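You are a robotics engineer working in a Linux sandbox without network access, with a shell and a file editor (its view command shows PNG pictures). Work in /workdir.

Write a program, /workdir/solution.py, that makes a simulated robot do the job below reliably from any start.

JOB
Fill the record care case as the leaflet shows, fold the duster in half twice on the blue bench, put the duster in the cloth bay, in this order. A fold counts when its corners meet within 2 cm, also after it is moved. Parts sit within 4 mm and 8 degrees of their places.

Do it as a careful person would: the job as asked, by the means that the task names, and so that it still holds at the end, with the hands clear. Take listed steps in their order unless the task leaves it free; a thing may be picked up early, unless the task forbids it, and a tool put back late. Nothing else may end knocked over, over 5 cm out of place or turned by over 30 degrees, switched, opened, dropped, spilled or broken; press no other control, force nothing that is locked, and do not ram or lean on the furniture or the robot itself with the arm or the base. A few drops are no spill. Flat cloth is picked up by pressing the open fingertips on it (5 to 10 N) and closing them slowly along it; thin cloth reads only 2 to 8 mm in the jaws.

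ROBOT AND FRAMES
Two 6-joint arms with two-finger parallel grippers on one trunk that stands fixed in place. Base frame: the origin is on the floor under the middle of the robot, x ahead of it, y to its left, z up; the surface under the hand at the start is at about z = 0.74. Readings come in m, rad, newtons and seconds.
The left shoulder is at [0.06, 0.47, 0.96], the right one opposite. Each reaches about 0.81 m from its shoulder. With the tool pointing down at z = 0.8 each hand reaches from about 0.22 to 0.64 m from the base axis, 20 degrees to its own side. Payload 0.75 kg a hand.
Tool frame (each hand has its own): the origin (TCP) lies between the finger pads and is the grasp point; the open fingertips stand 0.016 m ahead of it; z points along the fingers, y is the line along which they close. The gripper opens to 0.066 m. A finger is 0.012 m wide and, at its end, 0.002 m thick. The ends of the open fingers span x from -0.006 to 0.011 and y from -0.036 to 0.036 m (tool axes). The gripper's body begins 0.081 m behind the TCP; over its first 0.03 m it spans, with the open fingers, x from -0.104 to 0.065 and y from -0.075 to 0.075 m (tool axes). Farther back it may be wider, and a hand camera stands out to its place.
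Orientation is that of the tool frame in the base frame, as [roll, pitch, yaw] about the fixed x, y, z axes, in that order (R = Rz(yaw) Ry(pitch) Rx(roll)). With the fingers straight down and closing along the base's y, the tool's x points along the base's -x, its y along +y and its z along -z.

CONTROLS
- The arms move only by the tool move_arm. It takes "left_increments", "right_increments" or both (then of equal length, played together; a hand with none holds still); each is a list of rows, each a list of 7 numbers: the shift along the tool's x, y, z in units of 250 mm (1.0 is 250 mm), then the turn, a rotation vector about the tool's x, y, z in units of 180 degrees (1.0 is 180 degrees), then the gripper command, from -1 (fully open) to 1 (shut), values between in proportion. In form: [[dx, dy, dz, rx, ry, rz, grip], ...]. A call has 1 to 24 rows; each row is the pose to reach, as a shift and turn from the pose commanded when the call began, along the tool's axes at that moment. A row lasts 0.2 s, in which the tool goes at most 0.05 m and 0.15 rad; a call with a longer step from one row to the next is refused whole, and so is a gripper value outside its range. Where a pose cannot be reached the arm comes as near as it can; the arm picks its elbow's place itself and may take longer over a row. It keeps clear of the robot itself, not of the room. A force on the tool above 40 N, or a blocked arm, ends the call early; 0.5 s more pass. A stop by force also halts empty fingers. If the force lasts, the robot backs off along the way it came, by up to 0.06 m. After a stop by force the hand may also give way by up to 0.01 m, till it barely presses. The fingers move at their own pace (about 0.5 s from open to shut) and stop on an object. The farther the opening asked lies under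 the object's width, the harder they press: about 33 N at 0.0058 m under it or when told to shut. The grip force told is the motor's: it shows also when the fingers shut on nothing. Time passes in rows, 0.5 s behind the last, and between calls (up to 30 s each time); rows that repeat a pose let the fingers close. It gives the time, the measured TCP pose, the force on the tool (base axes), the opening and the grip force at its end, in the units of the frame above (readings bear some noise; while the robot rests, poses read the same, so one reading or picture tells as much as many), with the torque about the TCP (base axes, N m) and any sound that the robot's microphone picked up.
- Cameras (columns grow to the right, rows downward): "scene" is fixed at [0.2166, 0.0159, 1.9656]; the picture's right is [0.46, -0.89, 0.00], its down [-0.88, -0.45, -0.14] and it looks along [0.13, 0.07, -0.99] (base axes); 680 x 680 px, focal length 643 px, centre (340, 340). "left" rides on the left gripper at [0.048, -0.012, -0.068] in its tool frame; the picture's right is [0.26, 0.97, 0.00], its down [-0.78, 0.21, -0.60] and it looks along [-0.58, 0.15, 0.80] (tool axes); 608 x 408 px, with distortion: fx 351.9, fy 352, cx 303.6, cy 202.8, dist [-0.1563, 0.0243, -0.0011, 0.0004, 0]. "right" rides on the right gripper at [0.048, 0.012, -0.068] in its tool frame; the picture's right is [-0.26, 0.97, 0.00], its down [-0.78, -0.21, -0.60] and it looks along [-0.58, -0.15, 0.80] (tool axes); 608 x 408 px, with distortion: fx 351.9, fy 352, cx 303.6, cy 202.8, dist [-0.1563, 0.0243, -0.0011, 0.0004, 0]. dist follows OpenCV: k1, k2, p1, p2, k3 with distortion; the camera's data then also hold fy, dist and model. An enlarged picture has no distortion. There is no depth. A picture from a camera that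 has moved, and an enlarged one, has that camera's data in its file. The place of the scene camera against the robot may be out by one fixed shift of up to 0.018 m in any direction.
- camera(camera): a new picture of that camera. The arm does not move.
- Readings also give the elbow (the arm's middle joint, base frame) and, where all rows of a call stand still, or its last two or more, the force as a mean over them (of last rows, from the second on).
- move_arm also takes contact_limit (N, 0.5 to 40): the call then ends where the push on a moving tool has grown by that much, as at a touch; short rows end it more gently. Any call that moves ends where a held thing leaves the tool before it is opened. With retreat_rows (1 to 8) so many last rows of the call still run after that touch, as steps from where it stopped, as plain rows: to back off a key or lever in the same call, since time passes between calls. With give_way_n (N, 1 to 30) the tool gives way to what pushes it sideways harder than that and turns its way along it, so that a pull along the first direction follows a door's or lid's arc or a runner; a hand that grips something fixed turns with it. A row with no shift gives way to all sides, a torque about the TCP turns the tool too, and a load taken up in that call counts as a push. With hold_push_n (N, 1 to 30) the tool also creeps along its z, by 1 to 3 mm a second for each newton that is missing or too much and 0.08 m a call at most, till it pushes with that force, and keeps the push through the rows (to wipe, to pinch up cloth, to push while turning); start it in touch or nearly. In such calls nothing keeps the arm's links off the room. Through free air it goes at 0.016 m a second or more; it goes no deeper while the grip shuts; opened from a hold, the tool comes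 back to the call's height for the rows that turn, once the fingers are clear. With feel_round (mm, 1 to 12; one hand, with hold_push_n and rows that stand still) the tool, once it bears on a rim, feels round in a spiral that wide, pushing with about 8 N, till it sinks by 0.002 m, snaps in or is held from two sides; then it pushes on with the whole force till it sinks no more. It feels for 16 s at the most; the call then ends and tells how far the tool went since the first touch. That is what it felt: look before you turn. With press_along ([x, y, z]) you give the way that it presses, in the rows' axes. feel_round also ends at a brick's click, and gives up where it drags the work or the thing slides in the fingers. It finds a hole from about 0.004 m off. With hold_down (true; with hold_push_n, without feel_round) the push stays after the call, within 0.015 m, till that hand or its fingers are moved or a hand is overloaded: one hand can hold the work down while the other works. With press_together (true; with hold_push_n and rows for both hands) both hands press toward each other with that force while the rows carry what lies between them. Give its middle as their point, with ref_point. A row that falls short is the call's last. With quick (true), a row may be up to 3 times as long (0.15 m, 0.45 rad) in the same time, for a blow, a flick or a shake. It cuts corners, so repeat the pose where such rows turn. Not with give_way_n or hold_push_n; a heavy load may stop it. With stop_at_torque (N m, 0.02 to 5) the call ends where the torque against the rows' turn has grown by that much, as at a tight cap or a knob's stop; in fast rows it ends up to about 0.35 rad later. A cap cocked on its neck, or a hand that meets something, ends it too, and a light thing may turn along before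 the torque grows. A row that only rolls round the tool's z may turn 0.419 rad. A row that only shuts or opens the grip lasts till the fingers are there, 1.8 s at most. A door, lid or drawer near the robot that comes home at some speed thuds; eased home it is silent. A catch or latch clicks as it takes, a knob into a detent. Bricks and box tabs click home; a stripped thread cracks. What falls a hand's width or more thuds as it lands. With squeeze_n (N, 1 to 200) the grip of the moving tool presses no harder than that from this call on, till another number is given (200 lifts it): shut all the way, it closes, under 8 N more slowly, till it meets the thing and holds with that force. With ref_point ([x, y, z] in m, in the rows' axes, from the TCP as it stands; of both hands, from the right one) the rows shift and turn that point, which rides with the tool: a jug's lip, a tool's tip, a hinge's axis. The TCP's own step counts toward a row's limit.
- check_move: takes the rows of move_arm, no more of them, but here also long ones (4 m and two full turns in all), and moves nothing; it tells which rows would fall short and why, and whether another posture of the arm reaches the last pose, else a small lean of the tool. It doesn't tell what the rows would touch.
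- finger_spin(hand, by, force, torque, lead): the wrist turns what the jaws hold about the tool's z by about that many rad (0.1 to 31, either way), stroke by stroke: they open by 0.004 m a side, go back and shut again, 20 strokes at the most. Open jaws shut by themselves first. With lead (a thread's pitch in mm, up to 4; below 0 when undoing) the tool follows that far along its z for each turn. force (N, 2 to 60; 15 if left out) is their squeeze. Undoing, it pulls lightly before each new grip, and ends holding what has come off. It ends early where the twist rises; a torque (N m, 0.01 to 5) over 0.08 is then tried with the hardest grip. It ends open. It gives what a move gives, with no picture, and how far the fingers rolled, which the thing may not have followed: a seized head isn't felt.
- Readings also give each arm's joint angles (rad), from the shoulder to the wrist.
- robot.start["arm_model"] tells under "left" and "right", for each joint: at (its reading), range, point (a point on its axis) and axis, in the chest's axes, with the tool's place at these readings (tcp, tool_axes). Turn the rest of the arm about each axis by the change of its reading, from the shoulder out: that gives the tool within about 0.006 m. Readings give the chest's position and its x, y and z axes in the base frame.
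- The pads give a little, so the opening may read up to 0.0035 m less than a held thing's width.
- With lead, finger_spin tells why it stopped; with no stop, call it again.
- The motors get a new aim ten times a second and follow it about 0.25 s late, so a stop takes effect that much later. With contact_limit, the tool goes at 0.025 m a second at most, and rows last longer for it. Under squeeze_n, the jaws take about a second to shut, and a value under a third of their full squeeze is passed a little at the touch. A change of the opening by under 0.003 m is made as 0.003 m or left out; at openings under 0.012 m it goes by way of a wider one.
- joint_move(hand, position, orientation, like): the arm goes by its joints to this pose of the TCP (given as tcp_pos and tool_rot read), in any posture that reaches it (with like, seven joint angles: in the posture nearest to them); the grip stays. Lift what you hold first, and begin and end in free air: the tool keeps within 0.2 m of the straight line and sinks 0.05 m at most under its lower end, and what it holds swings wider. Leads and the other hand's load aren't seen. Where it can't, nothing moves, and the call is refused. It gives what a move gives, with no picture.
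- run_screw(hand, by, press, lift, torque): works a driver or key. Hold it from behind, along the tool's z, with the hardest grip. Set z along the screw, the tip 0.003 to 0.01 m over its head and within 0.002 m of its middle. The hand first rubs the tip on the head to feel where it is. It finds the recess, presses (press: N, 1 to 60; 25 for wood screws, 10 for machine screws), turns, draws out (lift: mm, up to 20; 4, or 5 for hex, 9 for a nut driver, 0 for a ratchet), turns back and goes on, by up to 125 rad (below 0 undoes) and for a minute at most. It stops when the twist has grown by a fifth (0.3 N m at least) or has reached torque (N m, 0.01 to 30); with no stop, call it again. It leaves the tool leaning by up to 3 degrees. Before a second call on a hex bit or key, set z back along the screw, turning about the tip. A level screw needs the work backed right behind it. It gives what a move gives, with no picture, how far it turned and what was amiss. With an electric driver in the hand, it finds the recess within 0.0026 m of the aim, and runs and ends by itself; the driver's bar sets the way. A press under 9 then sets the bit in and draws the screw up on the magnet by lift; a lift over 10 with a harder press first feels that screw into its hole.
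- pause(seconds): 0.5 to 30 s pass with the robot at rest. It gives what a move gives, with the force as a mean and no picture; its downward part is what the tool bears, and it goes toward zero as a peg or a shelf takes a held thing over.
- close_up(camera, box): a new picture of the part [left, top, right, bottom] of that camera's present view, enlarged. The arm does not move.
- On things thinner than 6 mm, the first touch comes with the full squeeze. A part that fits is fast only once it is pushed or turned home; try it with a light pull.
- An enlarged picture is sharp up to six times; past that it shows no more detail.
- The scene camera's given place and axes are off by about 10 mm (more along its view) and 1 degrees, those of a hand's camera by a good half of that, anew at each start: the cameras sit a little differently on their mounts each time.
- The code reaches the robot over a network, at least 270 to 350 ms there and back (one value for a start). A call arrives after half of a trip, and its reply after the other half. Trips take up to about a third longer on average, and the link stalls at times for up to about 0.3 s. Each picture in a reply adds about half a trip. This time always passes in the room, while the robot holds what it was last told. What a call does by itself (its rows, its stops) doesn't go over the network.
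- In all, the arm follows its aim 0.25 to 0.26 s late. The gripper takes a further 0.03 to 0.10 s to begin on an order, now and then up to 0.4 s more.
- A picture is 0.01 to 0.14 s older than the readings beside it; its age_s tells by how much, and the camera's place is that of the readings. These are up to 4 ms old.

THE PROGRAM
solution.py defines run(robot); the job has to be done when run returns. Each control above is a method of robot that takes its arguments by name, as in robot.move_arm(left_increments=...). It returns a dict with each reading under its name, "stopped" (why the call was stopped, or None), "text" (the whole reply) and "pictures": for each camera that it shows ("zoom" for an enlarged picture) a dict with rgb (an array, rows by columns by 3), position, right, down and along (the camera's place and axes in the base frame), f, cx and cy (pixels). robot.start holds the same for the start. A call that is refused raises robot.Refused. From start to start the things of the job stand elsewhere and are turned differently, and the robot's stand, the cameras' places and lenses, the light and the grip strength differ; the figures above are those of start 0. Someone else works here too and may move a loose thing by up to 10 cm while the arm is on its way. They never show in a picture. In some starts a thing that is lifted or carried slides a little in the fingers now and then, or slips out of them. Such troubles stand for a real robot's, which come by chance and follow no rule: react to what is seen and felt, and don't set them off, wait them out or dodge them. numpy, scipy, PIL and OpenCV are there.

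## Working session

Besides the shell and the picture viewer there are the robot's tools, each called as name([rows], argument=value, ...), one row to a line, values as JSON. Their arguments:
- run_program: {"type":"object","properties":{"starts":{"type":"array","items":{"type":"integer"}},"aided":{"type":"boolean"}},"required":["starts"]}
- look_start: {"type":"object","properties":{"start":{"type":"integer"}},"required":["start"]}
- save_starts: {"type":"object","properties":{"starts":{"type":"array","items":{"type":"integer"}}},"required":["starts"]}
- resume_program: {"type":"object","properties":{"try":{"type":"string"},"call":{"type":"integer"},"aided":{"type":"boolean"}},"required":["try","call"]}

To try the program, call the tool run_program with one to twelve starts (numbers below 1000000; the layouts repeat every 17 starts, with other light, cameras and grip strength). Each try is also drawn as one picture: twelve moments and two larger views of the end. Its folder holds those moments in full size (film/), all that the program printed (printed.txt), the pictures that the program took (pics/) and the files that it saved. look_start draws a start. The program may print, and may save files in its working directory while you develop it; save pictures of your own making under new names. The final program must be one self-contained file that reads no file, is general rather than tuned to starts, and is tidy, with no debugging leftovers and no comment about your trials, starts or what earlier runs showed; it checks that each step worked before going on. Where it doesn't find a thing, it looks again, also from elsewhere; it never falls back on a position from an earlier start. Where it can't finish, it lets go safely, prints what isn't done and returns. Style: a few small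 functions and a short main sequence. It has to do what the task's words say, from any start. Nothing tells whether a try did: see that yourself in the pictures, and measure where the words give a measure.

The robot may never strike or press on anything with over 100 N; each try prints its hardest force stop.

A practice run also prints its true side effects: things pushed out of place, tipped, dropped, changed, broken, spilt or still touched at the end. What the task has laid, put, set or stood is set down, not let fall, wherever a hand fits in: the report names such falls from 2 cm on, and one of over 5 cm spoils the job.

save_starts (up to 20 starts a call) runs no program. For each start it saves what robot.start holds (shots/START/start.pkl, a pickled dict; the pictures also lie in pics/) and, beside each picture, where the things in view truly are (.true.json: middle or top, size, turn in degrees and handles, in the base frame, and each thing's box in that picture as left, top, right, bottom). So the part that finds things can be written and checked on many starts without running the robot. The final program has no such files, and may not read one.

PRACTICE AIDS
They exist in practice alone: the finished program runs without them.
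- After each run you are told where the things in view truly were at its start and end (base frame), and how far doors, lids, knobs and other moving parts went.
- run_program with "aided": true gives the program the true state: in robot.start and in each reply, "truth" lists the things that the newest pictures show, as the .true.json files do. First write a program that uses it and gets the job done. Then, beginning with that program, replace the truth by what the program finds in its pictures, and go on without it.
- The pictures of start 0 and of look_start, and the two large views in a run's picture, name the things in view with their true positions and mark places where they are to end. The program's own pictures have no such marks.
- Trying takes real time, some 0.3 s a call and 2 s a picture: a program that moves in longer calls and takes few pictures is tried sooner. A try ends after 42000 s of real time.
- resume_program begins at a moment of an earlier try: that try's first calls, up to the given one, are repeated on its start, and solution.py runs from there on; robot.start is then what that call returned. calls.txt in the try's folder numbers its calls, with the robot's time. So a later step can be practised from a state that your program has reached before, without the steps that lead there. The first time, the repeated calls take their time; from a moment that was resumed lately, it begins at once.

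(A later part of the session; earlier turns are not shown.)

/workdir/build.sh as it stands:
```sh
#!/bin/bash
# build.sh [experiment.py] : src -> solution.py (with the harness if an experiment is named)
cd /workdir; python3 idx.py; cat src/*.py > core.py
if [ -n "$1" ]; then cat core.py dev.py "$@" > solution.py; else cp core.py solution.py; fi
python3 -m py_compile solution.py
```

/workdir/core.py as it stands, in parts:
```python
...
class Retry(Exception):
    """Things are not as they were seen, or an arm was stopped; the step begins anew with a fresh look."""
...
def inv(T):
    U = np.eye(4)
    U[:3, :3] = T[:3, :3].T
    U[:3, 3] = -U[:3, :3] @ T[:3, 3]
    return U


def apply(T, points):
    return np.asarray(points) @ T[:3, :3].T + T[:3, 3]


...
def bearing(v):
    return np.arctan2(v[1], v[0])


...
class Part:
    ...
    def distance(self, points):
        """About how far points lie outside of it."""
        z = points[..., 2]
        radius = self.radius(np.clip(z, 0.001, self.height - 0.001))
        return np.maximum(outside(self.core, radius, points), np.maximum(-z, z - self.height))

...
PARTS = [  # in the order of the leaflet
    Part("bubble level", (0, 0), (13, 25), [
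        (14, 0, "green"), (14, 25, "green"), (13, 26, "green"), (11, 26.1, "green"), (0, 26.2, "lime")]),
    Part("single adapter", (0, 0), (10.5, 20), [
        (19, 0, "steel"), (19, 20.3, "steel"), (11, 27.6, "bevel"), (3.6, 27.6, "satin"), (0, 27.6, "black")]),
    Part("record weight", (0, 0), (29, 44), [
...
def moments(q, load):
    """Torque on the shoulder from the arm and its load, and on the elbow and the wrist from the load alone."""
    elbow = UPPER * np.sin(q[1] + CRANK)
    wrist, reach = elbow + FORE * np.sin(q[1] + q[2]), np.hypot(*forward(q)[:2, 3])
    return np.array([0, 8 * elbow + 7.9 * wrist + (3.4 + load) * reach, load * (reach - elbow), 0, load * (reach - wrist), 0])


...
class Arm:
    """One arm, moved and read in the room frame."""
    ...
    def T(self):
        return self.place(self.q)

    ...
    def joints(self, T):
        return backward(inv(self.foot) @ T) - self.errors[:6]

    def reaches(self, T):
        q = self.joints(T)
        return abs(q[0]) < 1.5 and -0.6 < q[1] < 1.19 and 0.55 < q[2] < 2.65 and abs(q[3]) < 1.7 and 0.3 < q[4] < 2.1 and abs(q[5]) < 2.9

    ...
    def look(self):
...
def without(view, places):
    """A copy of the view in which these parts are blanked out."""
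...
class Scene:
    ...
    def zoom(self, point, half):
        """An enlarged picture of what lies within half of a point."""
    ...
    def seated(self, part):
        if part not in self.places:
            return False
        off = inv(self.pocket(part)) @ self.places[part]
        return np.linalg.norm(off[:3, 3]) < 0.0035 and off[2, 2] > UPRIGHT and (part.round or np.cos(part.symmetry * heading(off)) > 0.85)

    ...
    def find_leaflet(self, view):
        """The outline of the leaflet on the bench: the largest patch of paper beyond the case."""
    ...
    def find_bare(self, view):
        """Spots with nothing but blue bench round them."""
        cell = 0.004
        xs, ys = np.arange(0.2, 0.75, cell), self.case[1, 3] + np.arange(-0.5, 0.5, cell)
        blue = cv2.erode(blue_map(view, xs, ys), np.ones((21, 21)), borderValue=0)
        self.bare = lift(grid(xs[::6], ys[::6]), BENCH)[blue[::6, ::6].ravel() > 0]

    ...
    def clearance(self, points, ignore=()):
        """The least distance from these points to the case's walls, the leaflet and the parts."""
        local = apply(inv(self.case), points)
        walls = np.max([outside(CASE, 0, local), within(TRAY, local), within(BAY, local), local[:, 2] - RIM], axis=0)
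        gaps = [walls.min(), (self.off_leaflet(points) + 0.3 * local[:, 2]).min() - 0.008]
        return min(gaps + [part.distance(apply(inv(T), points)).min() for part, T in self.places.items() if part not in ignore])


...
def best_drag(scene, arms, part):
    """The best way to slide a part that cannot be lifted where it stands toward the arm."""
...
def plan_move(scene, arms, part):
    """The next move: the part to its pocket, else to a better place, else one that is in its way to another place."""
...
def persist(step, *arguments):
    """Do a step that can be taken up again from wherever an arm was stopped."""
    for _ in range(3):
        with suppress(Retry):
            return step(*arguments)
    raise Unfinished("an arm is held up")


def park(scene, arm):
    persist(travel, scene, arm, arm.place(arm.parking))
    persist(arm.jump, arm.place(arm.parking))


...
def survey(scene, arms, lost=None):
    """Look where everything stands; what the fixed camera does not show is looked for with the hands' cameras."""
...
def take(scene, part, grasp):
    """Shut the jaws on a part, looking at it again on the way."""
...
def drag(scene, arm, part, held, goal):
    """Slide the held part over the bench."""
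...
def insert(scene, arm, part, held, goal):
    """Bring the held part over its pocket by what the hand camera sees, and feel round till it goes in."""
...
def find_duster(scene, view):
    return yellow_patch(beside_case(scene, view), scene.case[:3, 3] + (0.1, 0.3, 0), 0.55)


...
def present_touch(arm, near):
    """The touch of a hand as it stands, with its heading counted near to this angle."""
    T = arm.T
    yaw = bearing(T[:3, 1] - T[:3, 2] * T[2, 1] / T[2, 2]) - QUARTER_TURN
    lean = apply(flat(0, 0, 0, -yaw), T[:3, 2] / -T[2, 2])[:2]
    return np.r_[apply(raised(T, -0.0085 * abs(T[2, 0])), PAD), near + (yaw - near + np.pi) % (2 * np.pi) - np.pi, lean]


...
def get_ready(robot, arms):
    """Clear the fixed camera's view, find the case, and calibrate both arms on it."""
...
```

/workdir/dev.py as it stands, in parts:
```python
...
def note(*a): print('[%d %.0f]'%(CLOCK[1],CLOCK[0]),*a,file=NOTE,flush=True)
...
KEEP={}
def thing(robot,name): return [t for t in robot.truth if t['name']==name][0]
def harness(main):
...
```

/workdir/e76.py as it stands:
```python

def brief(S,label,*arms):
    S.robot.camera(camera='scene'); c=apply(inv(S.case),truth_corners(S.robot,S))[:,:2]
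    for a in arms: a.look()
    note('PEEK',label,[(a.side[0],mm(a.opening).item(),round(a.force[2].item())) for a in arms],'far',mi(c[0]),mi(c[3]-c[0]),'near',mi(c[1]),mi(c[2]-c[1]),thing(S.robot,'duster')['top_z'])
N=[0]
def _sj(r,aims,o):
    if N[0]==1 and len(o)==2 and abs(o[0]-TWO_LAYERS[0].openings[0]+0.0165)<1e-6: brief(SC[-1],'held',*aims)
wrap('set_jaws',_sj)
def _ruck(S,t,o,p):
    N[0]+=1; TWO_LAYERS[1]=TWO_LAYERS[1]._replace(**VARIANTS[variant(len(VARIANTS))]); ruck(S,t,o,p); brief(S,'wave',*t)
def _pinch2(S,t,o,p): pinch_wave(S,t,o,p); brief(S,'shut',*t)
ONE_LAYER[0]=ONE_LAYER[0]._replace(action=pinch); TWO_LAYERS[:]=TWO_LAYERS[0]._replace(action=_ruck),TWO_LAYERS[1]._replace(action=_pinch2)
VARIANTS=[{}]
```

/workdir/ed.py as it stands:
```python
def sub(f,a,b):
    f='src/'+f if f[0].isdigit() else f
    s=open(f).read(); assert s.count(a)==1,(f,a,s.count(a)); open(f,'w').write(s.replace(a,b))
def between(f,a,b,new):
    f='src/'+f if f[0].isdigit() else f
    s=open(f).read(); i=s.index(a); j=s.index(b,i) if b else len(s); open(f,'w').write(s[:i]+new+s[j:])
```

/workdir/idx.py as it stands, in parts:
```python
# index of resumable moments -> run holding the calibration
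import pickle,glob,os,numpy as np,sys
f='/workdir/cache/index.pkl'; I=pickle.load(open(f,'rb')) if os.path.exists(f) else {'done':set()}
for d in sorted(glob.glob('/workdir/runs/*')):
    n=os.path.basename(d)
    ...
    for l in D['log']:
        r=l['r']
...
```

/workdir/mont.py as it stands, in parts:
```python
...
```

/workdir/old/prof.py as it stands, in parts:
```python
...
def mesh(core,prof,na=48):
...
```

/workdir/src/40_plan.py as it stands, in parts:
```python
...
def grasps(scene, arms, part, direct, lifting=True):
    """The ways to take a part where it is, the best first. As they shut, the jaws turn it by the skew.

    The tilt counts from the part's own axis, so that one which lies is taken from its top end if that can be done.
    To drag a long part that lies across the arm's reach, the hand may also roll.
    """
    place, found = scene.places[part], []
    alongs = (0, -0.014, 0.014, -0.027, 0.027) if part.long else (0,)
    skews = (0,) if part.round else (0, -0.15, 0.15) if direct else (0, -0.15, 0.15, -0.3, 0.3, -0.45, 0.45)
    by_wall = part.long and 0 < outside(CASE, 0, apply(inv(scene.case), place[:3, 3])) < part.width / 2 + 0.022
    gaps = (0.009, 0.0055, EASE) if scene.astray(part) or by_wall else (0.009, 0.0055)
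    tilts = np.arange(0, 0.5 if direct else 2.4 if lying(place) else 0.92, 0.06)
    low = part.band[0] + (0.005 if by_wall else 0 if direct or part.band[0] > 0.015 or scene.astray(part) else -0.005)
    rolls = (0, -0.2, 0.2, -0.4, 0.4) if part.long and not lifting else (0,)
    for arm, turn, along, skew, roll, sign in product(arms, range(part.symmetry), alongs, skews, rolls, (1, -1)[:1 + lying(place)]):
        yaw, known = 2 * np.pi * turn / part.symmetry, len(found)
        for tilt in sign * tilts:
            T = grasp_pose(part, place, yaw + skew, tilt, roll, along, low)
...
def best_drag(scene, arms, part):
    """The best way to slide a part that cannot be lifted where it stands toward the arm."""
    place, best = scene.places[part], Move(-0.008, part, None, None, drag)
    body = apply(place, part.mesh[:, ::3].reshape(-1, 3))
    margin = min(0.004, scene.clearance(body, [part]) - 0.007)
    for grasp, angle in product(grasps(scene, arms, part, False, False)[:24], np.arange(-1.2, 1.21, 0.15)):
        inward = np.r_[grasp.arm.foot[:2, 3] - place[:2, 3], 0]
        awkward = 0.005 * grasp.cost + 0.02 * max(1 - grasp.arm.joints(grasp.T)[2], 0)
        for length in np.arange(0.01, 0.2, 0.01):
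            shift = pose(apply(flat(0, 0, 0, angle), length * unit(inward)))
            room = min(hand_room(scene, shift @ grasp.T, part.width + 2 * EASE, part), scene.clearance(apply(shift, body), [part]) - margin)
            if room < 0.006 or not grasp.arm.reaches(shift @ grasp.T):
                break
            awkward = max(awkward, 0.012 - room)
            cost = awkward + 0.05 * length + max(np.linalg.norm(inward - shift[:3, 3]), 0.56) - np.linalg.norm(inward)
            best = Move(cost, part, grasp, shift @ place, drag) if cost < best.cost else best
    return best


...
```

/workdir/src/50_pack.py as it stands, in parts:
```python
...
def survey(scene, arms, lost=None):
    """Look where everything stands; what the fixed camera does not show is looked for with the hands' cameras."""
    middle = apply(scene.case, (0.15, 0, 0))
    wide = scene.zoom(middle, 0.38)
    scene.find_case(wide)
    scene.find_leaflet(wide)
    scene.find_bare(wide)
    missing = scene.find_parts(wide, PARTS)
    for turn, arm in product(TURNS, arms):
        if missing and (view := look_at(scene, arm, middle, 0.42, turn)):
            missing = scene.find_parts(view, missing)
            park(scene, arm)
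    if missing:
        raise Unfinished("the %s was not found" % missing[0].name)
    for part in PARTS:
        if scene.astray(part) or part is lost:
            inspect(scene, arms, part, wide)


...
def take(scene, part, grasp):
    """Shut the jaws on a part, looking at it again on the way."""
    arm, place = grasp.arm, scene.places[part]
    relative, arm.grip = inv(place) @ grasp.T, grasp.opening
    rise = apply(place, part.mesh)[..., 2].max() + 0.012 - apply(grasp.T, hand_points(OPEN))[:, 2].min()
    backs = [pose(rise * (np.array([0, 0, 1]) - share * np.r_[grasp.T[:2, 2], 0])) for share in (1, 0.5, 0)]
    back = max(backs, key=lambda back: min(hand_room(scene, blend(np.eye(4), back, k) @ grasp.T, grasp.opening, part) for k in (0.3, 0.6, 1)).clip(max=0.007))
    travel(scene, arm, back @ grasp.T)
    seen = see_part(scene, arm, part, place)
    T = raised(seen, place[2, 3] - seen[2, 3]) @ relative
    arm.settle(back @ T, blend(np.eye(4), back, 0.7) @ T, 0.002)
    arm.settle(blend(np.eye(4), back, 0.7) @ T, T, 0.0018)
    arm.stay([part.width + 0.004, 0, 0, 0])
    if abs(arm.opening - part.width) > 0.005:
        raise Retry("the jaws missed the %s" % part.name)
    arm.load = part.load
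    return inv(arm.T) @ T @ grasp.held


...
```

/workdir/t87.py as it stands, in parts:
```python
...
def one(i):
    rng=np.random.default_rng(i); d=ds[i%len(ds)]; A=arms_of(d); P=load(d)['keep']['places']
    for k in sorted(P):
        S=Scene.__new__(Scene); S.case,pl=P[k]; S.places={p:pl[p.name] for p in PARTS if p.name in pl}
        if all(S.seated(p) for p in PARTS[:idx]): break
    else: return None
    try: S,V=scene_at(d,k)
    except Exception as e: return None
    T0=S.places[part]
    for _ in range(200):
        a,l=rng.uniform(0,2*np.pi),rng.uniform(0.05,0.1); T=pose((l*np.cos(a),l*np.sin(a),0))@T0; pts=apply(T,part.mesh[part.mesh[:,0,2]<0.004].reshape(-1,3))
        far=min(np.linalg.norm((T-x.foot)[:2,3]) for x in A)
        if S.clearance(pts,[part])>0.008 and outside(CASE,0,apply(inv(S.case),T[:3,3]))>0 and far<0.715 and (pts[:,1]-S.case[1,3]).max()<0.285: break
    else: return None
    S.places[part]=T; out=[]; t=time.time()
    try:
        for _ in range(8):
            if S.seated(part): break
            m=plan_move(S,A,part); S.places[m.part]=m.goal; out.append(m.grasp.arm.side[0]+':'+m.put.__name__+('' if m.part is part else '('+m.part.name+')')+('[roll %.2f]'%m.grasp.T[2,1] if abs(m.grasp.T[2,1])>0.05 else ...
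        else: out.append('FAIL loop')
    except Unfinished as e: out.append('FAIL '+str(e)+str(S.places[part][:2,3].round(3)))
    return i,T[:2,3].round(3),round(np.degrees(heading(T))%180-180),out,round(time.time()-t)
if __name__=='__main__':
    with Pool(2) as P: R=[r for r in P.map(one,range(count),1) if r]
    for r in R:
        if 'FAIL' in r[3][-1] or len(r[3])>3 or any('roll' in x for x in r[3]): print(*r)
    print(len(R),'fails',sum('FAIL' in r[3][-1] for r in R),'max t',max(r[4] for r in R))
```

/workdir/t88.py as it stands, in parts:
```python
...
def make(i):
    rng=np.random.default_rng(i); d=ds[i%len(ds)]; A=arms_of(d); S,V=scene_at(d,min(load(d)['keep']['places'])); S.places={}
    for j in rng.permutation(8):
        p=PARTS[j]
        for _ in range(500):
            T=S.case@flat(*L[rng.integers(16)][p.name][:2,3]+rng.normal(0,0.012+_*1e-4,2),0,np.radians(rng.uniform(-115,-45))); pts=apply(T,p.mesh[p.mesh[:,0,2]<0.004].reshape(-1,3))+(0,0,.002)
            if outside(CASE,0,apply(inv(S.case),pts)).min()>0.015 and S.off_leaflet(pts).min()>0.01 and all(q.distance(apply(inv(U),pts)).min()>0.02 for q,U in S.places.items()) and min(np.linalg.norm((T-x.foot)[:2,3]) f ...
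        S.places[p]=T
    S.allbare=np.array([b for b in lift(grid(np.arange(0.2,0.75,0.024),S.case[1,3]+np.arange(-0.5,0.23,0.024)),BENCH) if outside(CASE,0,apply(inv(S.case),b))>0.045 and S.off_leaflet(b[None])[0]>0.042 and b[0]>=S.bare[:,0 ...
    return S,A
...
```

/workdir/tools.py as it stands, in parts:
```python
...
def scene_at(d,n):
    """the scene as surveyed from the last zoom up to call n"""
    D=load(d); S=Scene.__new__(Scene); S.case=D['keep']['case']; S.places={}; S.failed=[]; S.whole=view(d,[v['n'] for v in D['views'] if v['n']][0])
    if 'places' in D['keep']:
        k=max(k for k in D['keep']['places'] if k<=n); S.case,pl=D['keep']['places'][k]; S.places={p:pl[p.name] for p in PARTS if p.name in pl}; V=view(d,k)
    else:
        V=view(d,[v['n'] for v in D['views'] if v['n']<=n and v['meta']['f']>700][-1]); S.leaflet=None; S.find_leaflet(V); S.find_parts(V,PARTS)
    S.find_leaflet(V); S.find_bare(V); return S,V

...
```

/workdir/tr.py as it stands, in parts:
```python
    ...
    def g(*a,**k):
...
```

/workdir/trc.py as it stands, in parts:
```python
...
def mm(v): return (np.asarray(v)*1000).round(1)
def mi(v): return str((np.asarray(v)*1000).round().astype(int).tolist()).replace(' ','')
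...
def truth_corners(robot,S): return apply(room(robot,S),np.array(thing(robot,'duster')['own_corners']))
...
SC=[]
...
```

```bash
cd /workdir && cat e41.py; sed -n 1,200p tr.py | cut -c1-260 | tail -42; cat > e85.py <<'E'

_g=grasps; _gp=grasp_pose; B=PARTS[4]
def tb(S,label):
    S.zoom(apply(S.case,(0.15,0.1,0)),0.2); t=thing(S.robot,'record brush'); note('TRUE',label,t.get('middle'),t.get('turn_deg',t.get('turn')))
def main(robot):
    global grasps,grasp_pose
    arms=[Arm(robot,'left'),Arm(robot,'right')]; S=get_ready(robot,arms); KEEP['case']=S.case
    for a in arms: KEEP[a.side]=a.errors
    survey(S,arms); tb(S,'start')
    grasps=lambda *a: [g for g in _g(*a) if abs(g.T[2,1])>0.3]
    m=best_drag(S,arms,B); grasps=_g
    if m.grasp:
        note('DRAG',m.grasp.arm.side,m.grasp.T[2,:3].round(2),round(m.grasp.opening,3),(m.goal-S.places[B])[:2,3].round(3))
        held=take(S,B,m.grasp); note('open',m.grasp.arm.opening); m.grasp.arm.look(); tb(S,'taken'); drag(S,m.grasp.arm,B,held,m.goal); tb(S,'dragged'); park(S,m.grasp.arm)
    grasp_pose=lambda part,place,yaw,tilt,roll,along,low: _gp(part,place,yaw,tilt,roll,along,0.018 if part is B else low)
    for _ in range(6):
        survey(S,arms)
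        if S.seated(B): break
        m=plan_move(S,arms,B); held=None
        try: held=take(S,m.part,m.grasp); m.put(S,m.grasp.arm,m.part,held,m.goal)
        except Retry as e: note('RETRY',e); persist(withdraw,S,arms,m,held)
        park(S,m.grasp.arm)
run=harness(main)
E
./build.sh tr.py e85.py
```

```text
wrap('stow',lambda r,S,arms: note('DONE'))
run=harness(run)
        if after: after(r,*a,**k)
        return r
    if owner: setattr(owner,name,g)
    else: globals()[name]=g
FITS=KEEP.setdefault('fits',[]); LAST={}
def terr(a,p,T):
    if not a.robot.last.get('truth'): return ''
    t=[t for t in a.robot.last['truth'] if t['name']==p.name]
    if not t: return 'nt'
    if 'W' not in LAST: LAST['W']=KEEP['case']@inv(flat(0.4,-0.355 if thing(a.robot,'blue bench')['top'][1]<0 else -0.155,BENCH))
    c=apply(LAST['W'],t[0]['centre']); e=apply(T,p.middle)-c; y=yaw_tool(a); KEEP.setdefault('truth',[]).append((CLOCK[1],p.name,c,t[0],a.T)); return 'TRUE-ERR',mm(apply(flat(0,0,0,-y),e)).tolist()
def yaw_tool(a): u=np.cross(a.T[:3,1],(0,0,1)); return np.arctan2(u[1],u[0])
def tiltof(T): return np.degrees(np.arccos(np.clip(abs(T[2,2]),0,1))).round(1)
wrap('plan_move',lambda r,S,arms,p: note('PLAN',short(r.part),r.put.__name__,r.grasp.arm.side,'cost %.2f'%r.cost,'tilt',tiltof(r.grasp.T),'at',mm(S.places[r.part][:2,3]),'to',mm(r.goal[:3,3]),'q',np.degrees(r.grasp.arm.joints(r.goal@inv(r.grasp.held))).round()
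def _fp(r,v,p,T,*a,**k):
    LAST['m']=max(r[1],LAST.get('m',0)) if LAST.get('n')==v.n else r[1]; LAST['n']=v.n
wrap('fit_part',_fp)
wrap('see_part',lambda r,S,a,p,g: (FITS.append((LAST['n'],p.name,r)),note(' see_part',mm((r-g)[:3,3]),'m %.2f'%LAST['m'],*terr(a,p,r))))
wrap('see_held',lambda r,v,a,p,h: (FITS.append((v.n,p.name,a.T@r)),note(' held',mm((a.T@r-a.T@h)[:3,3]),'tilt',tiltof(a.T@r),'m %.2f'%LAST['m'],'open',a.opening,*terr(a,p,a.T@r),'prior',*terr(a,p,a.T@h)[1:])))
wrap('fit_case',lambda r,*a,**k: LAST.update(share=r[1]))
wrap('see_case',lambda r,S,v,g,pl: (FITS.append((v.n,'case',r)),note(' case',mm(apply(r,(0,-0.1,0))-apply(g,(0,-0.1,0))),'tilt',tiltof(r),'share %.2f'%LAST['share'])))
wrap('move',lambda r,a,*g,**k: note('  move',mm((a.T-g[-1])[:3,3]),'z',mm(a.T[2,3]-BENCH),'F',a.force),owner=Arm)
wrap('stay',lambda r,a,g,**k: note('  jaws',mm(g[-1]),mm(a.opening)),owner=Arm)
def _sv(r,S,arms,lost=None):
    KEEP.setdefault('places',{})[[v.n for v in VIEWS if v.meta['f']>700][-1]]=(S.case,{p.name:T for p,T in S.places.items()})
    note('SURVEY',[(short(p),mm((inv(S.pocket(p))@S.places[p])[:2,3]).tolist()) for p in PARTS if support(S.case,S.places[p][:3,3])>BENCH],'case',mm(S.case[:2,3]),np.degrees(heading(S.case)).round(1))
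wrap('survey',_sv)

wrap('withdraw',before=lambda S,arms,m,h: note('RETRY',short(m.part),repr(sys.exc_info()[1])[:110],'open',m.grasp.arm.opening,[f.name for f in traceback.extract_tb(sys.exc_info()[2])][1:4] if sys.exc_info()[2] else ''))
wrap('lower',lambda r,a,s,g,*k,**kw: note('  lower',mm(r),'z',mm(a.T[2,3]-BENCH),'F',a.force),owner=Arm)
wrap('sink',lambda r,*a: note('SINK',r))
def _ss(r,view,part,home):
    s=fit_part(view,part.sunk(),home,0.001,0.02,rise=0.0005); ps=[fit_part(view,part.sunk(),raised(home,z),0.002,0.1,rise=0.002) for z in (0.004,0.008,DEPTH)]; p=max(ps,key=lambda f:f[1])
    FITS.append((view.n,part.name,r)); KEEP.setdefault('seated',[]).append((view.n,part.name,home))
    note('SEATED',short(part),r is home,'m %.2f'%s[1],mm((s[0]-home)[:3,3]),'perch %.2f'%p[1],mm((p[0]-home)[:3,3]),tiltof(p[0]))
wrap('see_seated',_ss)
def axis(T): return (np.degrees(np.arccos(T[2,2])).round().item(),np.degrees(bearing(T[:3,2])).round().item())
wrap('inspect',lambda r,S,arms,p,w: (FITS.append((LAST['n'],p.name,S.places[p])),note('INSPECT',short(p),mm(apply(S.places[p],p.middle)),axis(S.places[p]),'m %.2f'%LAST['m'],'was',mm(apply(LAST['was'],p.middle)),axis(LAST['was']),'true',S.robot.truth and mm(ap
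def _gr(S,robot,arms):
    KEEP['case']=S.case; note('case',S.case[:3,3],heading(S.case))
    for a in arms: KEEP[a.side]=a.errors; KEEP[a.side+'_bench']=a.bench; KEEP[a.side+'_mount']=a.mount
wrap('get_ready',_gr)
```

run_program(starts=[2024,2025,2026,2036,2038,2034], aided=true)

```text
start 2024: the program ran to its end; ended at 363 s after 145 calls; force stops 0; side effects: none; picture: runs/178_start2024/film.png
truly, at the start (base frame, m): wash bottle middle [0.651, -0.145, 0.788], turned -109.0 degrees; stylus fluid bottle middle [0.596, -0.24, 0.771], turned -86.0 degrees; stylus brush middle [0.539, -0.373, 0.761], turned -102.0 degrees; record weight middle [0.619, -0.073, 0.762], turned -94.0 degrees; single adapter middle [0.542, -0.129, 0.754], turned -108.0 degrees; bubble level middle [0.643, -0.209, 0.753], turned -93.0 degrees; record brush middle [0.581, 0.018, 0.755], turned -45.0 degrees; spare stylus pod middle [0.547, -0.258, 0.756], turned -78.0 degrees; duster middle [0.47, 0.271, 0.742], its own corners [[0.301, 0.39, 0.741], [0.341, 0.115, 0.741], [0.637, 0.146, 0.741], [0.594, 0.438, 0.741]], 98% lying open; blue bench top [0.625, 0.1, 0.74], turned -90.0 degrees; cloth bay top [0.4, -0.071, 0.746], turned -90.0 degrees; record care case middle [0.4, -0.155, 0.755], turned -90.0 degrees
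truly, at the end (base frame, m): wash bottle middle [0.651, -0.145, 0.788], turned -109.0 degrees; stylus fluid bottle middle [0.596, -0.24, 0.771], turned -86.0 degrees; stylus brush middle [0.539, -0.373, 0.761], turned -102.0 degrees; record weight middle [0.619, -0.073, 0.762], turned -94.0 degrees; single adapter middle [0.542, -0.129, 0.754], turned -108.0 degrees; bubble level middle [0.643, -0.209, 0.753], turned -93.0 degrees; record brush middle [0.336, -0.224, 0.761], turned -90.0 degrees; spare stylus pod middle [0.547, -0.258, 0.756], turned -78.0 degrees; duster middle [0.47, 0.27, 0.741], its own corners [[0.301, 0.39, 0.741], [0.346, 0.11, 0.741], [0.634, 0.143, 0.741], [0.594, 0.438, 0.741]], 97% lying open; blue bench top [0.625, 0.1, 0.74], turned -90.0 degrees; cloth bay top [0.401, -0.07, 0.746], turned -90.0 degrees

start 2025: the program ran to its end; ended at 255 s after 104 calls; force stops 0; side effects: none; picture: runs/178_start2025/film.png
truly, at the start (base frame, m): wash bottle middle [0.595, -0.103, 0.788], turned -98.0 degrees; stylus fluid bottle middle [0.651, -0.128, 0.771], turned -69.0 degrees; stylus brush middle [0.581, -0.349, 0.761], turned -61.0 degrees; record weight middle [0.64, -0.028, 0.762], turned -97.0 degrees; single adapter middle [0.561, -0.18, 0.754], turned -74.0 degrees; bubble level middle [0.638, -0.187, 0.753], turned -108.0 degrees; record brush middle [0.568, 0.007, 0.755], turned -88.0 degrees; spare stylus pod middle [0.586, -0.261, 0.756], turned -70.0 degrees; duster middle [0.47, 0.271, 0.742], its own corners [[0.301, 0.39, 0.741], [0.341, 0.115, 0.741], [0.637, 0.146, 0.741], [0.594, 0.438, 0.741]], 98% lying open; blue bench top [0.625, 0.1, 0.74], turned -90.0 degrees; cloth bay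 top [0.4, -0.071, 0.746], turned -90.0 degrees; record care case middle [0.4, -0.155, 0.755], turned -90.0 degrees
truly, at the end (base frame, m): wash bottle middle [0.595, -0.103, 0.788], turned -98.0 degrees; stylus fluid bottle middle [0.651, -0.128, 0.771], turned -69.0 degrees; stylus brush middle [0.581, -0.349, 0.761], turned -61.0 degrees; record weight middle [0.64, -0.028, 0.762], turned -97.0 degrees; single adapter middle [0.561, -0.18, 0.754], turned -74.0 degrees; bubble level middle [0.638, -0.187, 0.753], turned -108.0 degrees; record brush middle [0.334, -0.226, 0.761], turned 90.0 degrees; spare stylus pod middle [0.586, -0.261, 0.756], turned -70.0 degrees; duster middle [0.47, 0.269, 0.741], its own corners [[0.301, 0.39, 0.741], [0.351, 0.103, 0.741], [0.635, 0.143, 0.741], [0.594, 0.438, 0.741]], 98% lying open; blue bench top [0.625, 0.1, 0.74], turned -90.0 degrees; cloth bay top [0.4, -0.071, 0.746], turned -90.0 degrees

start 2026: the program ran to its end; ended at 274 s after 103 calls; force stops 0; side effects: none; picture: runs/178_start2026/film.png
truly, at the start (base frame, m): wash bottle middle [0.613, -0.144, 0.788], turned -91.0 degrees; stylus fluid bottle middle [0.612, -0.245, 0.771], turned -79.0 degrees; stylus brush middle [0.549, -0.333, 0.761], turned -105.0 degrees; record weight middle [0.571, -0.071, 0.762], turned -89.0 degrees; single adapter middle [0.557, -0.194, 0.754], turned -79.0 degrees; bubble level middle [0.56, -0.271, 0.753], turned -114.0 degrees; record brush middle [0.599, 0.037, 0.755], turned -92.0 degrees; spare stylus pod middle [0.618, -0.326, 0.756], turned -89.0 degrees; duster middle [0.47, 0.271, 0.742], its own corners [[0.301, 0.39, 0.741], [0.341, 0.115, 0.741], [0.637, 0.146,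 0.741], [0.594, 0.438, 0.741]], 98% lying open; blue bench top [0.625, 0.1, 0.74], turned -90.0 degrees; cloth bay top [0.4, -0.071, 0.746], turned -90.0 degrees; record care case middle [0.4, -0.155, 0.755], turned -90.0 degrees
truly, at the end (base frame, m): wash bottle middle [0.613, -0.144, 0.788], turned -91.0 degrees; stylus fluid bottle middle [0.612, -0.245, 0.771], turned -79.0 degrees; stylus brush middle [0.549, -0.333, 0.761], turned -105.0 degrees; record weight middle [0.571, -0.071, 0.762], turned -89.0 degrees; single adapter middle [0.557, -0.194, 0.754], turned -79.0 degrees; bubble level middle [0.56, -0.271, 0.753], turned -114.0 degrees; record brush middle [0.335, -0.224, 0.761], turned -90.0 degrees; spare stylus pod middle [0.618, -0.326, 0.756], turned -89.0 degrees; duster middle [0.47, 0.277, 0.743], its own corners [[0.301, 0.39, 0.741], [0.374, 0.102, 0.741], [0.591, 0.172, 0.741], [0.594, 0.438, 0.741]], 88% lying open; blue bench top [0.625, 0.1, 0.74], turned -90.0 degrees; cloth bay top [0.4, -0.071, 0.746], turned -90.0 degrees

start 2036: the program ran to its end; ended at 302 s after 123 calls; force stops 0; side effects: none; picture: runs/178_start2036/film.png
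truly, at the start (base frame, m): wash bottle middle [0.638, -0.094, 0.788], turned -111.0 degrees; stylus fluid bottle middle [0.619, -0.221, 0.771], turned -73.0 degrees; stylus brush middle [0.531, -0.366, 0.761], turned -85.0 degrees; record weight middle [0.562, -0.07, 0.762], turned -89.0 degrees; single adapter middle [0.553, -0.191, 0.754], turned -86.0 degrees; bubble level middle [0.539, -0.275, 0.753], turned -87.0 degrees; record brush middle [0.565, 0.021, 0.755], turned -96.0 degrees; spare stylus pod middle [0.662, -0.292, 0.756], turned -109.0 degrees; duster middle [0.47, 0.271, 0.742], its own corners [[0.301, 0.39, 0.741], [0.341, 0.115, 0.741], [0.637, 0.146, 0.741], [0.594, 0.438, 0.741]], 98% lying open; blue bench top [0.625, 0.1, 0.74], turned -90.0 degrees; cloth bay top [0.4, -0.071, 0.746], turned -90.0 degrees; record care case middle [0.4, -0.155, 0.755], turned -90.0 degrees
truly, at the end (base frame, m): wash bottle middle [0.638, -0.094, 0.788], turned -111.0 degrees; stylus fluid bottle middle [0.619, -0.221, 0.771], turned -73.0 degrees; stylus brush middle [0.531, -0.366, 0.761], turned -85.0 degrees; record weight middle [0.562, -0.07, 0.762], turned -89.0 degrees; single adapter middle [0.553, -0.191, 0.754], turned -86.0 degrees; bubble level middle [0.539, -0.275, 0.753], turned -87.0 degrees; record brush middle [0.335, -0.226, 0.761], turned -90.0 degrees; spare stylus pod middle [0.662, -0.292, 0.756], turned -109.0 degrees; duster middle [0.469, 0.27, 0.742], its own corners [[0.301, 0.39, 0.741], [0.353, 0.105, 0.741], [0.622, 0.14, 0.741], [0.594, 0.437, 0.741]], 96% lying open; blue bench top [0.625, 0.1, 0.74], turned -90.0 degrees; cloth bay top [0.4, -0.071, 0.746], turned -90.0 degrees

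start 2038: the program ran to its end; ended at 307 s after 123 calls; force stops 0; side effects: none; picture: runs/178_start2038/film.png
truly, at the start (base frame, m): wash bottle middle [0.535, -0.074, 0.788], turned -87.0 degrees; stylus fluid bottle middle [0.601, -0.242, 0.771], turned -55.0 degrees; stylus brush middle [0.53, -0.347, 0.761], turned -104.0 degrees; record weight middle [0.599, -0.072, 0.762], turned -87.0 degrees; single adapter middle [0.55, -0.168, 0.754], turned -98.0 degrees; bubble level middle [0.639, -0.189, 0.753], turned -92.0 degrees; record brush middle [0.595, 0.032, 0.755], turned -62.0 degrees; spare stylus pod middle [0.613, -0.309, 0.756], turned -64.0 degrees; duster middle [0.47, 0.271, 0.742], its own corners [[0.301, 0.39, 0.741], [0.341, 0.115, 0.741], [0.637, 0.146, 0.741], [0.594, 0.438, 0.741]], 98% lying open; blue bench top [0.625, 0.1, 0.74], turned -90.0 degrees; cloth bay top [0.4, -0.071, 0.746], turned -90.0 degrees; record care case middle [0.4, -0.155, 0.755], turned -90.0 degrees
truly, at the end (base frame, m): wash bottle middle [0.535, -0.074, 0.788], turned -87.0 degrees; stylus fluid bottle middle [0.601, -0.242, 0.771], turned -55.0 degrees; stylus brush middle [0.53, -0.347, 0.761], turned -104.0 degrees; record weight middle [0.599, -0.072, 0.762], turned -87.0 degrees; single adapter middle [0.55, -0.168, 0.754], turned -98.0 degrees; bubble level middle [0.639, -0.189, 0.753], turned -92.0 degrees; record brush middle [0.334, -0.226, 0.761], turned -90.0 degrees; spare stylus pod middle [0.613, -0.309, 0.756], turned -64.0 degrees; duster middle [0.469, 0.271, 0.742], its own corners [[0.301, 0.39, 0.741], [0.342, 0.116, 0.741], [0.634, 0.143, 0.741], [0.594, 0.438, 0.741]], 97% lying open; blue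 bench top [0.625, 0.1, 0.74], turned -90.0 degrees; cloth bay top [0.4, -0.071, 0.746], turned -90.0 degrees

start 2034: the program ran to its end; ended at 301 s after 123 calls; force stops 0; side effects: none; picture: runs/178_start2034/film.png
truly, at the start (base frame, m): wash bottle middle [0.615, -0.135, 0.788], turned -82.0 degrees; stylus fluid bottle middle [0.616, -0.207, 0.771], turned -72.0 degrees; stylus brush middle [0.572, -0.339, 0.761], turned -104.0 degrees; record weight middle [0.55, -0.083, 0.762], turned -79.0 degrees; single adapter middle [0.558, -0.165, 0.754], turned -93.0 degrees; bubble level middle [0.545, -0.278, 0.753], turned -67.0 degrees; record brush middle [0.564, 0.022, 0.755], turned -92.0 degrees; spare stylus pod middle [0.611, -0.286, 0.756], turned -49.0 degrees; duster middle [0.47, 0.271, 0.742], its own corners [[0.301, 0.39, 0.741], [0.341, 0.115, 0.741], [0.637, 0.146, 0.741], [0.594, 0.439, 0.741]], 98% lying open; blue bench top [0.625, 0.1, 0.74], turned -90.0 degrees; cloth bay top [0.4, -0.071, 0.746], turned -90.0 degrees; record care case middle [0.4, -0.155, 0.755], turned -90.0 degrees
truly, at the end (base frame, m): wash bottle middle [0.615, -0.135, 0.788], turned -82.0 degrees; stylus fluid bottle middle [0.616, -0.207, 0.771], turned -72.0 degrees; stylus brush middle [0.572, -0.339, 0.761], turned -104.0 degrees; record weight middle [0.55, -0.083, 0.762], turned -79.0 degrees; single adapter middle [0.558, -0.165, 0.754], turned -93.0 degrees; bubble level middle [0.545, -0.278, 0.753], turned -67.0 degrees; record brush middle [0.335, -0.224, 0.761], turned -90.0 degrees; spare stylus pod middle [0.611, -0.286, 0.756], turned -49.0 degrees; duster middle [0.469, 0.271, 0.742], its own corners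 [[0.301, 0.39, 0.741], [0.355, 0.105, 0.741], [0.626, 0.141, 0.741], [0.594, 0.438, 0.741]], 96% lying open; blue bench top [0.625, 0.1, 0.74], turned -90.0 degrees; cloth bay top [0.4, -0.071, 0.746], turned -90.0 degrees
```

```bash
cd /workdir; grep -hE "DRAG|open |RETRY|PLAN|SINK" runs/178_start202[46]/notes.txt | cut -c1-150; python3 - <<'E'
from ed import *
f='src/40_plan.py'
sub(f,'''    margin = min(0.004, scene.clearance(body, [part]) - 0.007)
''','''    margin, duster = min(0.004, scene.clearance(body, [part]) - 0.007), find_duster(scene, scene.latest)
''')
sub(f,'''            if room < 0.006 or not grasp.arm.reaches(shift @ grasp.T):
''','''            rumples = duster and part.distance(apply(inv(shift @ place), duster.area[::7])).min() < 0.005
            if room < 0.006 or rumples or not grasp.arm.reaches(shift @ grasp.T):
''')
sub('src/50_pack.py','''    wide = scene.zoom(middle, 0.38)
''','''    wide = scene.latest = scene.zoom(middle, 0.38)
''')
sub('tools.py','S.find_leaflet(V); S.find_bare(V); return S,V','S.find_leaflet(V); S.find_bare(V); S.latest=V; return S,V')
E
./build.sh; export OMP_NUM_THREADS=1; time timeout 570 python3 t87.py "record brush" 200 2>&1 | tail -40
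```

```text
[51 117] DRAG left [-0.52 -0.39 -0.76] 0.05 [-0.09   0.107]
[58 151] open 0.0365
[69 175] PLAN rb set_down left cost 1.05 tilt 7.8 at [534.1  90.8] to [414.7 -67.4 746. ] q [-58.  61.  44.  -0.  70.   4.]
[77 195]  held [ 0.8 -1.  -4.1] tilt 1.7 m 1.27 open 0.0312 TRUE-ERR [-0.8, 0.1, 1.8] prior [-2.3, -0.5, 5.9]
[85 214] PLAN rb insert right cost 0.32 tilt 0.0 at [415.2 -68.3] to [ 371.6 -247.4  746. ] q [ 40.  25. 114.   2.  44. -49.]
[93 235]  held [-0.2 -1.5 -2.2] tilt 1.1 m 1.53 open 0.0312 TRUE-ERR [0.5, 0.3, 0.8] prior [1.8, 0.1, 3.0]
[97 247] SINK False
[99 249]  held [-1.4 -0.4 -1. ] tilt 3.2 m 1.54 open 0.0314 TRUE-ERR [0.3, 0.9, 0.9] prior [0.5, 0.4, 1.9]
[106 270] SINK False
[108 272]  held [0.  2.1 2.6] tilt 6.9 m 1.55 open 0.0314 TRUE-ERR [0.1, 0.1, 0.4] prior [-0.3, 0.1, -2.1]
[115 292] SINK False
[117 295]  held [0.2 2.3 1.3] tilt 6.9 m 1.44 open 0.0314 TRUE-ERR [0.3, 0.7, 1.0] prior [-0.3, 0.7, -0.2]
[121 307] SINK False
[123 309]  held [ 0.  -0.2  0.1] tilt 0.4 m 1.58 open 0.0314 TRUE-ERR [0.0, 0.7, 0.2] prior [0.1, 0.7, 0.1]
[130 329] SINK False
[132 332]  held [0.2 2.2 1.2] tilt 7.2 m 1.50 open 0.0314 TRUE-ERR [0.4, 0.7, 0.2] prior [-0.0, 0.7, -0.9]
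[137 347] SINK True
[50 122] DRAG left [-0.32  0.39 -0.86] 0.05 [-0.066  0.135]
[56 151] open 0.0353
[67 176] PLAN rb set_down left cost 1.11 tilt 7.2 at [540.9 152.3] to [369.  -57.8 746. ] q [-58.  59.  48.  -3.  66.   0.]
[74 197]  held [-0.5  1.  -4.9] tilt 1.0 m 1.24 open 0.031 TRUE-ERR [0.1, -0.6, 0.8] prior [0.9, -0.7, 5.8]
[82 216] PLAN rb insert right cost 0.31 tilt 0.0 at [369.6 -55.6] to [ 331.8 -239.2  746. ] q [ 43.  24. 116.  -3.  39. -48.]
[90 240]  held [-0.9 -0.3  1.7] tilt 0.6 m 1.45 open 0.031 TRUE-ERR [0.9, -0.1, 0.9] prior [1.1, -1.0, -0.8]
[95 255] SINK True
4 [ 0.601 -0.09 ] -99 ['r:drag[roll -0.37]', 'r:insert'] 7
9 [ 0.578 -0.041] -91 ['l:drag[roll 0.39]', 'l:set_down', 'r:insert'] 6
24 [ 0.567 -0.025] -106 ['l:drag[roll 0.35]', 'l:set_down', 'r:insert'] 7
37 [0.613 0.038] -113 ['l:drag[roll 0.35]', 'l:set_down', 'r:insert'] 8
42 [ 0.584 -0.078] -92 ['r:drag[roll -0.39]', 'r:insert'] 6
45 [ 0.598 -0.046] -93 ['r:drag[roll -0.39]', 'r:insert'] 7
76 [ 0.616 -0.071] -45 ['r:drag[roll 0.35]', 'r:insert'] 6
81 [ 0.616 -0.092] -99 ['r:drag[roll -0.37]', 'r:insert'] 8
85 [0.606 0.023] -113 ['l:drag[roll 0.37]', 'l:set_down', 'r:insert'] 9
98 [0.618 0.066] -111 ['l:drag[roll 0.37]', 'l:set_down', 'r:insert'] 8
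110 [0.593 0.052] -112 ['l:drag[roll 0.37]', 'l:set_down', 'r:insert'] 8
113 [0.676 0.075] -92 ['l:drag[roll 0.19]', 'l:set_down', 'r:insert'] 9
121 [ 0.572 -0.025] -61 ['l:drag[roll -0.37]', 'l:set_down', 'r:insert'] 7
124 [ 0.601 -0.065] -45 ['r:drag[roll 0.35]', 'r:insert'] 6
125 [ 0.609 -0.046] -89 ['r:drag[roll -0.39]', 'r:insert'] 8
131 [ 0.594 -0.075] -91 ['r:drag[roll -0.39]', 'r:set_down', 'r:insert'] 7
150 [ 0.562 -0.057] -91 ['r:drag[roll -0.39]', 'r:insert'] 8
151 [ 0.531 -0.045] -78 ['r:drag[roll -0.20]', 'r:insert'] 8
159 [ 0.618 -0.062] -44 ['r:drag[roll 0.35]', 'r:insert'] 6
169 [ 0.633 -0.061] -61 ['r:drag[roll -0.35]', 'r:drag[roll -0.39]', 'r:set_down', 'r:insert'] 7
171 [0.636 0.107] -111 ['l:drag[roll 0.35]', 'l:set_down', 'r:insert'] 7
172 [ 0.569 -0.042] -45 ['r:drag[roll 0.37]', 'r:insert'] 7
174 [ 0.561 -0.054] -92 ['r:drag[roll -0.39]', 'r:insert'] 7
184 [ 0.596 -0.039] -99 ['r:drag[roll -0.39]', 'r:insert'] 5
196 fails 0 max t 9
real	3m28.580s
user	6m38.593s
sys	0m2.772s
```

```bash
cd /workdir && python3 - <<'E'
from ed import *
f='src/40_plan.py'
sub(f,'''by_wall = part.long and 0 <''','''by_wall = part.long and not direct and 0 <''')
sub('src/50_pack.py','''    if abs(arm.opening - part.width) > 0.005:
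        raise Retry("the jaws missed''','''    if abs(arm.opening - part.width) > 0.005 + 0.01 * abs(T[2, 1]):
        raise Retry("the jaws missed''')
sub('t87.py','far<0.715','far<0.73')
E
./build.sh; export OMP_NUM_THREADS=1; time timeout 570 python3 t87.py "weight" 200 2>&1 | cut -c1-200 | tail -30
```

```text
real	9m30.037s
user	0m0.366s
sys	0m0.069s
```

```bash
cd /workdir && pkill -f t87.py; python3 - <<'E'
from ed import *
sub('t87.py','''    with Pool(2) as P: R=[r for r in P.map(one,range(count),1) if r]
    for r in R:
        if 'FAIL' in r[3][-1] or len(r[3])>3 or any('roll' in x for x in r[3]): print(*r)
''','''    R=[]
    with Pool(2) as P:
        for r in filter(None,P.imap(one,range(count))):
            R.append(r)
            if 'FAIL' in r[3][-1] or len(r[3])>5: print(*r,flush=True)
''')
E
export OMP_NUM_THREADS=1; time timeout 500 python3 t87.py "weight" 100 > /tmp/o.txt 2>&1; cut -c1-220 /tmp/o.txt | tail -30; pkill -f t87.py
```

```text
12 [ 0.53  -0.032] 0 ['l:set_down(record brush)', 'r:drag', 'r:set_down(wash bottle)', 'r:set_down(record brush)', 'r:set_down(stylus fluid bottle)', 'r:set_down(spare stylus pod)', 'r:set_down(stylus brush)', 'r:set_dow
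46 [0.594 0.026] 0 ['l:drag', 'l:set_down(record brush)', 'l:drag', 'r:set_down(record brush)', 'l:set_down', 'r:insert'] 21
71 [0.651 0.033] 0 ['l:drag', 'l:set_down(record brush)', 'l:drag', 'r:set_down(record brush)', 'l:set_down', 'r:insert'] 20
91 [0.613 0.06 ] 0 ['l:drag', 'l:set_down(record brush)', 'l:drag', 'r:set_down(record brush)', 'l:set_down', 'r:insert'] 22
94 [0.611 0.035] 0 ['l:drag', 'l:set_down(record brush)', 'l:drag', 'r:set_down(record brush)', 'l:set_down', 'r:insert'] 22
98 fails 1 max t 22
real	5m18.528s
user	10m25.422s
sys	0m2.490s
```

```bash
cd /workdir && cat > /tmp/q.py <<'E'
import sys; sys.path.insert(0,'/workdir'); sys.argv=['','weight','1']
import t87
from tools import *
def spy(S,A,part):
    T=S.places[part]; L=inv(S.case)@T; m=plan_move(S,A,part); g=grasps(S,A,part,False,False)
    print('local',L[:2,3].round(3),'room',round(S.clearance(apply(T,part.mesh[0:13].reshape(-1,3)),[part]),3),'dist',[np.linalg.norm((T-a.foot)[:2,3]).round(3).item() for a in A],len(g),sorted(moments(x.arm.joints(x.T)+x.arm.errors[:6],part.load)[1].round(2).item() for x in g)[:1],m.part.name,m.put.__name__,(inv(S.case)@S.places[m.part])[:2,3].round(3),(inv(S.case)@m.goal)[:2,3].round(3)); return m
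t87.plan_move=spy
t87.one(12)
E
python3 /tmp/q.py
```

```text
local [0.178 0.12 ] room 0.015 dist [0.73, 0.678] 42 [12.14] record brush set_down [0.14  0.197] [-0.     0.084]
local [0.178 0.12 ] room 0.031 dist [0.73, 0.678] 42 [12.14] record weight drag [0.178 0.12 ] [0.138 0.122]
local [0.138 0.122] room 0.011 dist [0.7, 0.649] 78 [11.87] wash bottle set_down [0.227 0.066] [ 0.181 -0.262]
local [0.138 0.122] room 0.011 dist [0.7, 0.649] 78 [11.87] record brush set_down [-0.     0.084] [ 0.013 -0.284]
local [0.138 0.122] room 0.011 dist [0.7, 0.649] 78 [11.87] stylus fluid bottle set_down [ 0.207 -0.094] [ 0.132 -0.333]
local [0.138 0.122] room 0.011 dist [0.7, 0.649] 78 [11.87] spare stylus pod set_down [ 0.213 -0.163] [ 0.06  -0.381]
local [0.138 0.122] room 0.011 dist [0.7, 0.649] 78 [11.87] stylus brush set_down [ 0.088 -0.21 ] [ 0.109 -0.261]
local [0.138 0.122] room 0.011 dist [0.7, 0.649] 78 [11.87] stylus brush set_down [ 0.109 -0.261] [ 0.084 -0.333]
```

```bash
cd /workdir && python3 - <<'E'
from ed import *
sub('t87.py','''    T0=S.places[part]
''','''    T0=S.places[part]; S.latest=without(V,S.places)
''')
sub('t88.py','''S.places={}
    for j''','''S.latest=without(V,S.places); S.places={}
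    for j''')
E
python3 /tmp/q.py
```

```text
local [0.178 0.12 ] room 0.015 dist [0.73, 0.678] 42 [12.14] record weight drag [0.178 0.12 ] [ 0.156 -0.058]
local [ 0.156 -0.058] room 0.025 dist [0.85, 0.56] 136 [10.86] record weight insert [ 0.156 -0.058] [-0.    -0.049]
```

```bash
cd /workdir && cat > e84.py <<'E'

def spot(S,label,arm):
    v=S.zoom(apply(S.case,(0.03,0.17,0)),0.2); K=apply(inv(S.case),truth_corners(S.robot,S)); t=apply(inv(S.case),present_touch(arm,0)[:3])
    note('SPOT',label,mm(arm.opening).item(),mi(t),'K',mi(K.mean(0)),'ang',round(np.degrees(bearing(K.mean(0)-t))),'len',round(1000*np.linalg.norm(K.mean(0)-t)),'spread',round(1000*np.linalg.norm(K[:,None]-K,axis=-1).max()))
_c0=carry; _play=play
def carry(routes,step=0.015):
    global play
    if len(routes)>1 or len(list(routes.values())[0])<3: return _c0(routes,step)
    S=SC[-1]; arm=list(routes)[0]; spot(S,'pinched',arm)
    def play(aims):
        rows=aims[arm]
        for k in range(0,len(rows),8): _play({arm:rows[k:k+8]}); spot(S,k,arm)
    try: _c0(routes,step)
    finally: play=_play
    arm.look()
E
./build.sh tr.py trc.py e76.py e84.py e41.py
```

```text
(no output)
```

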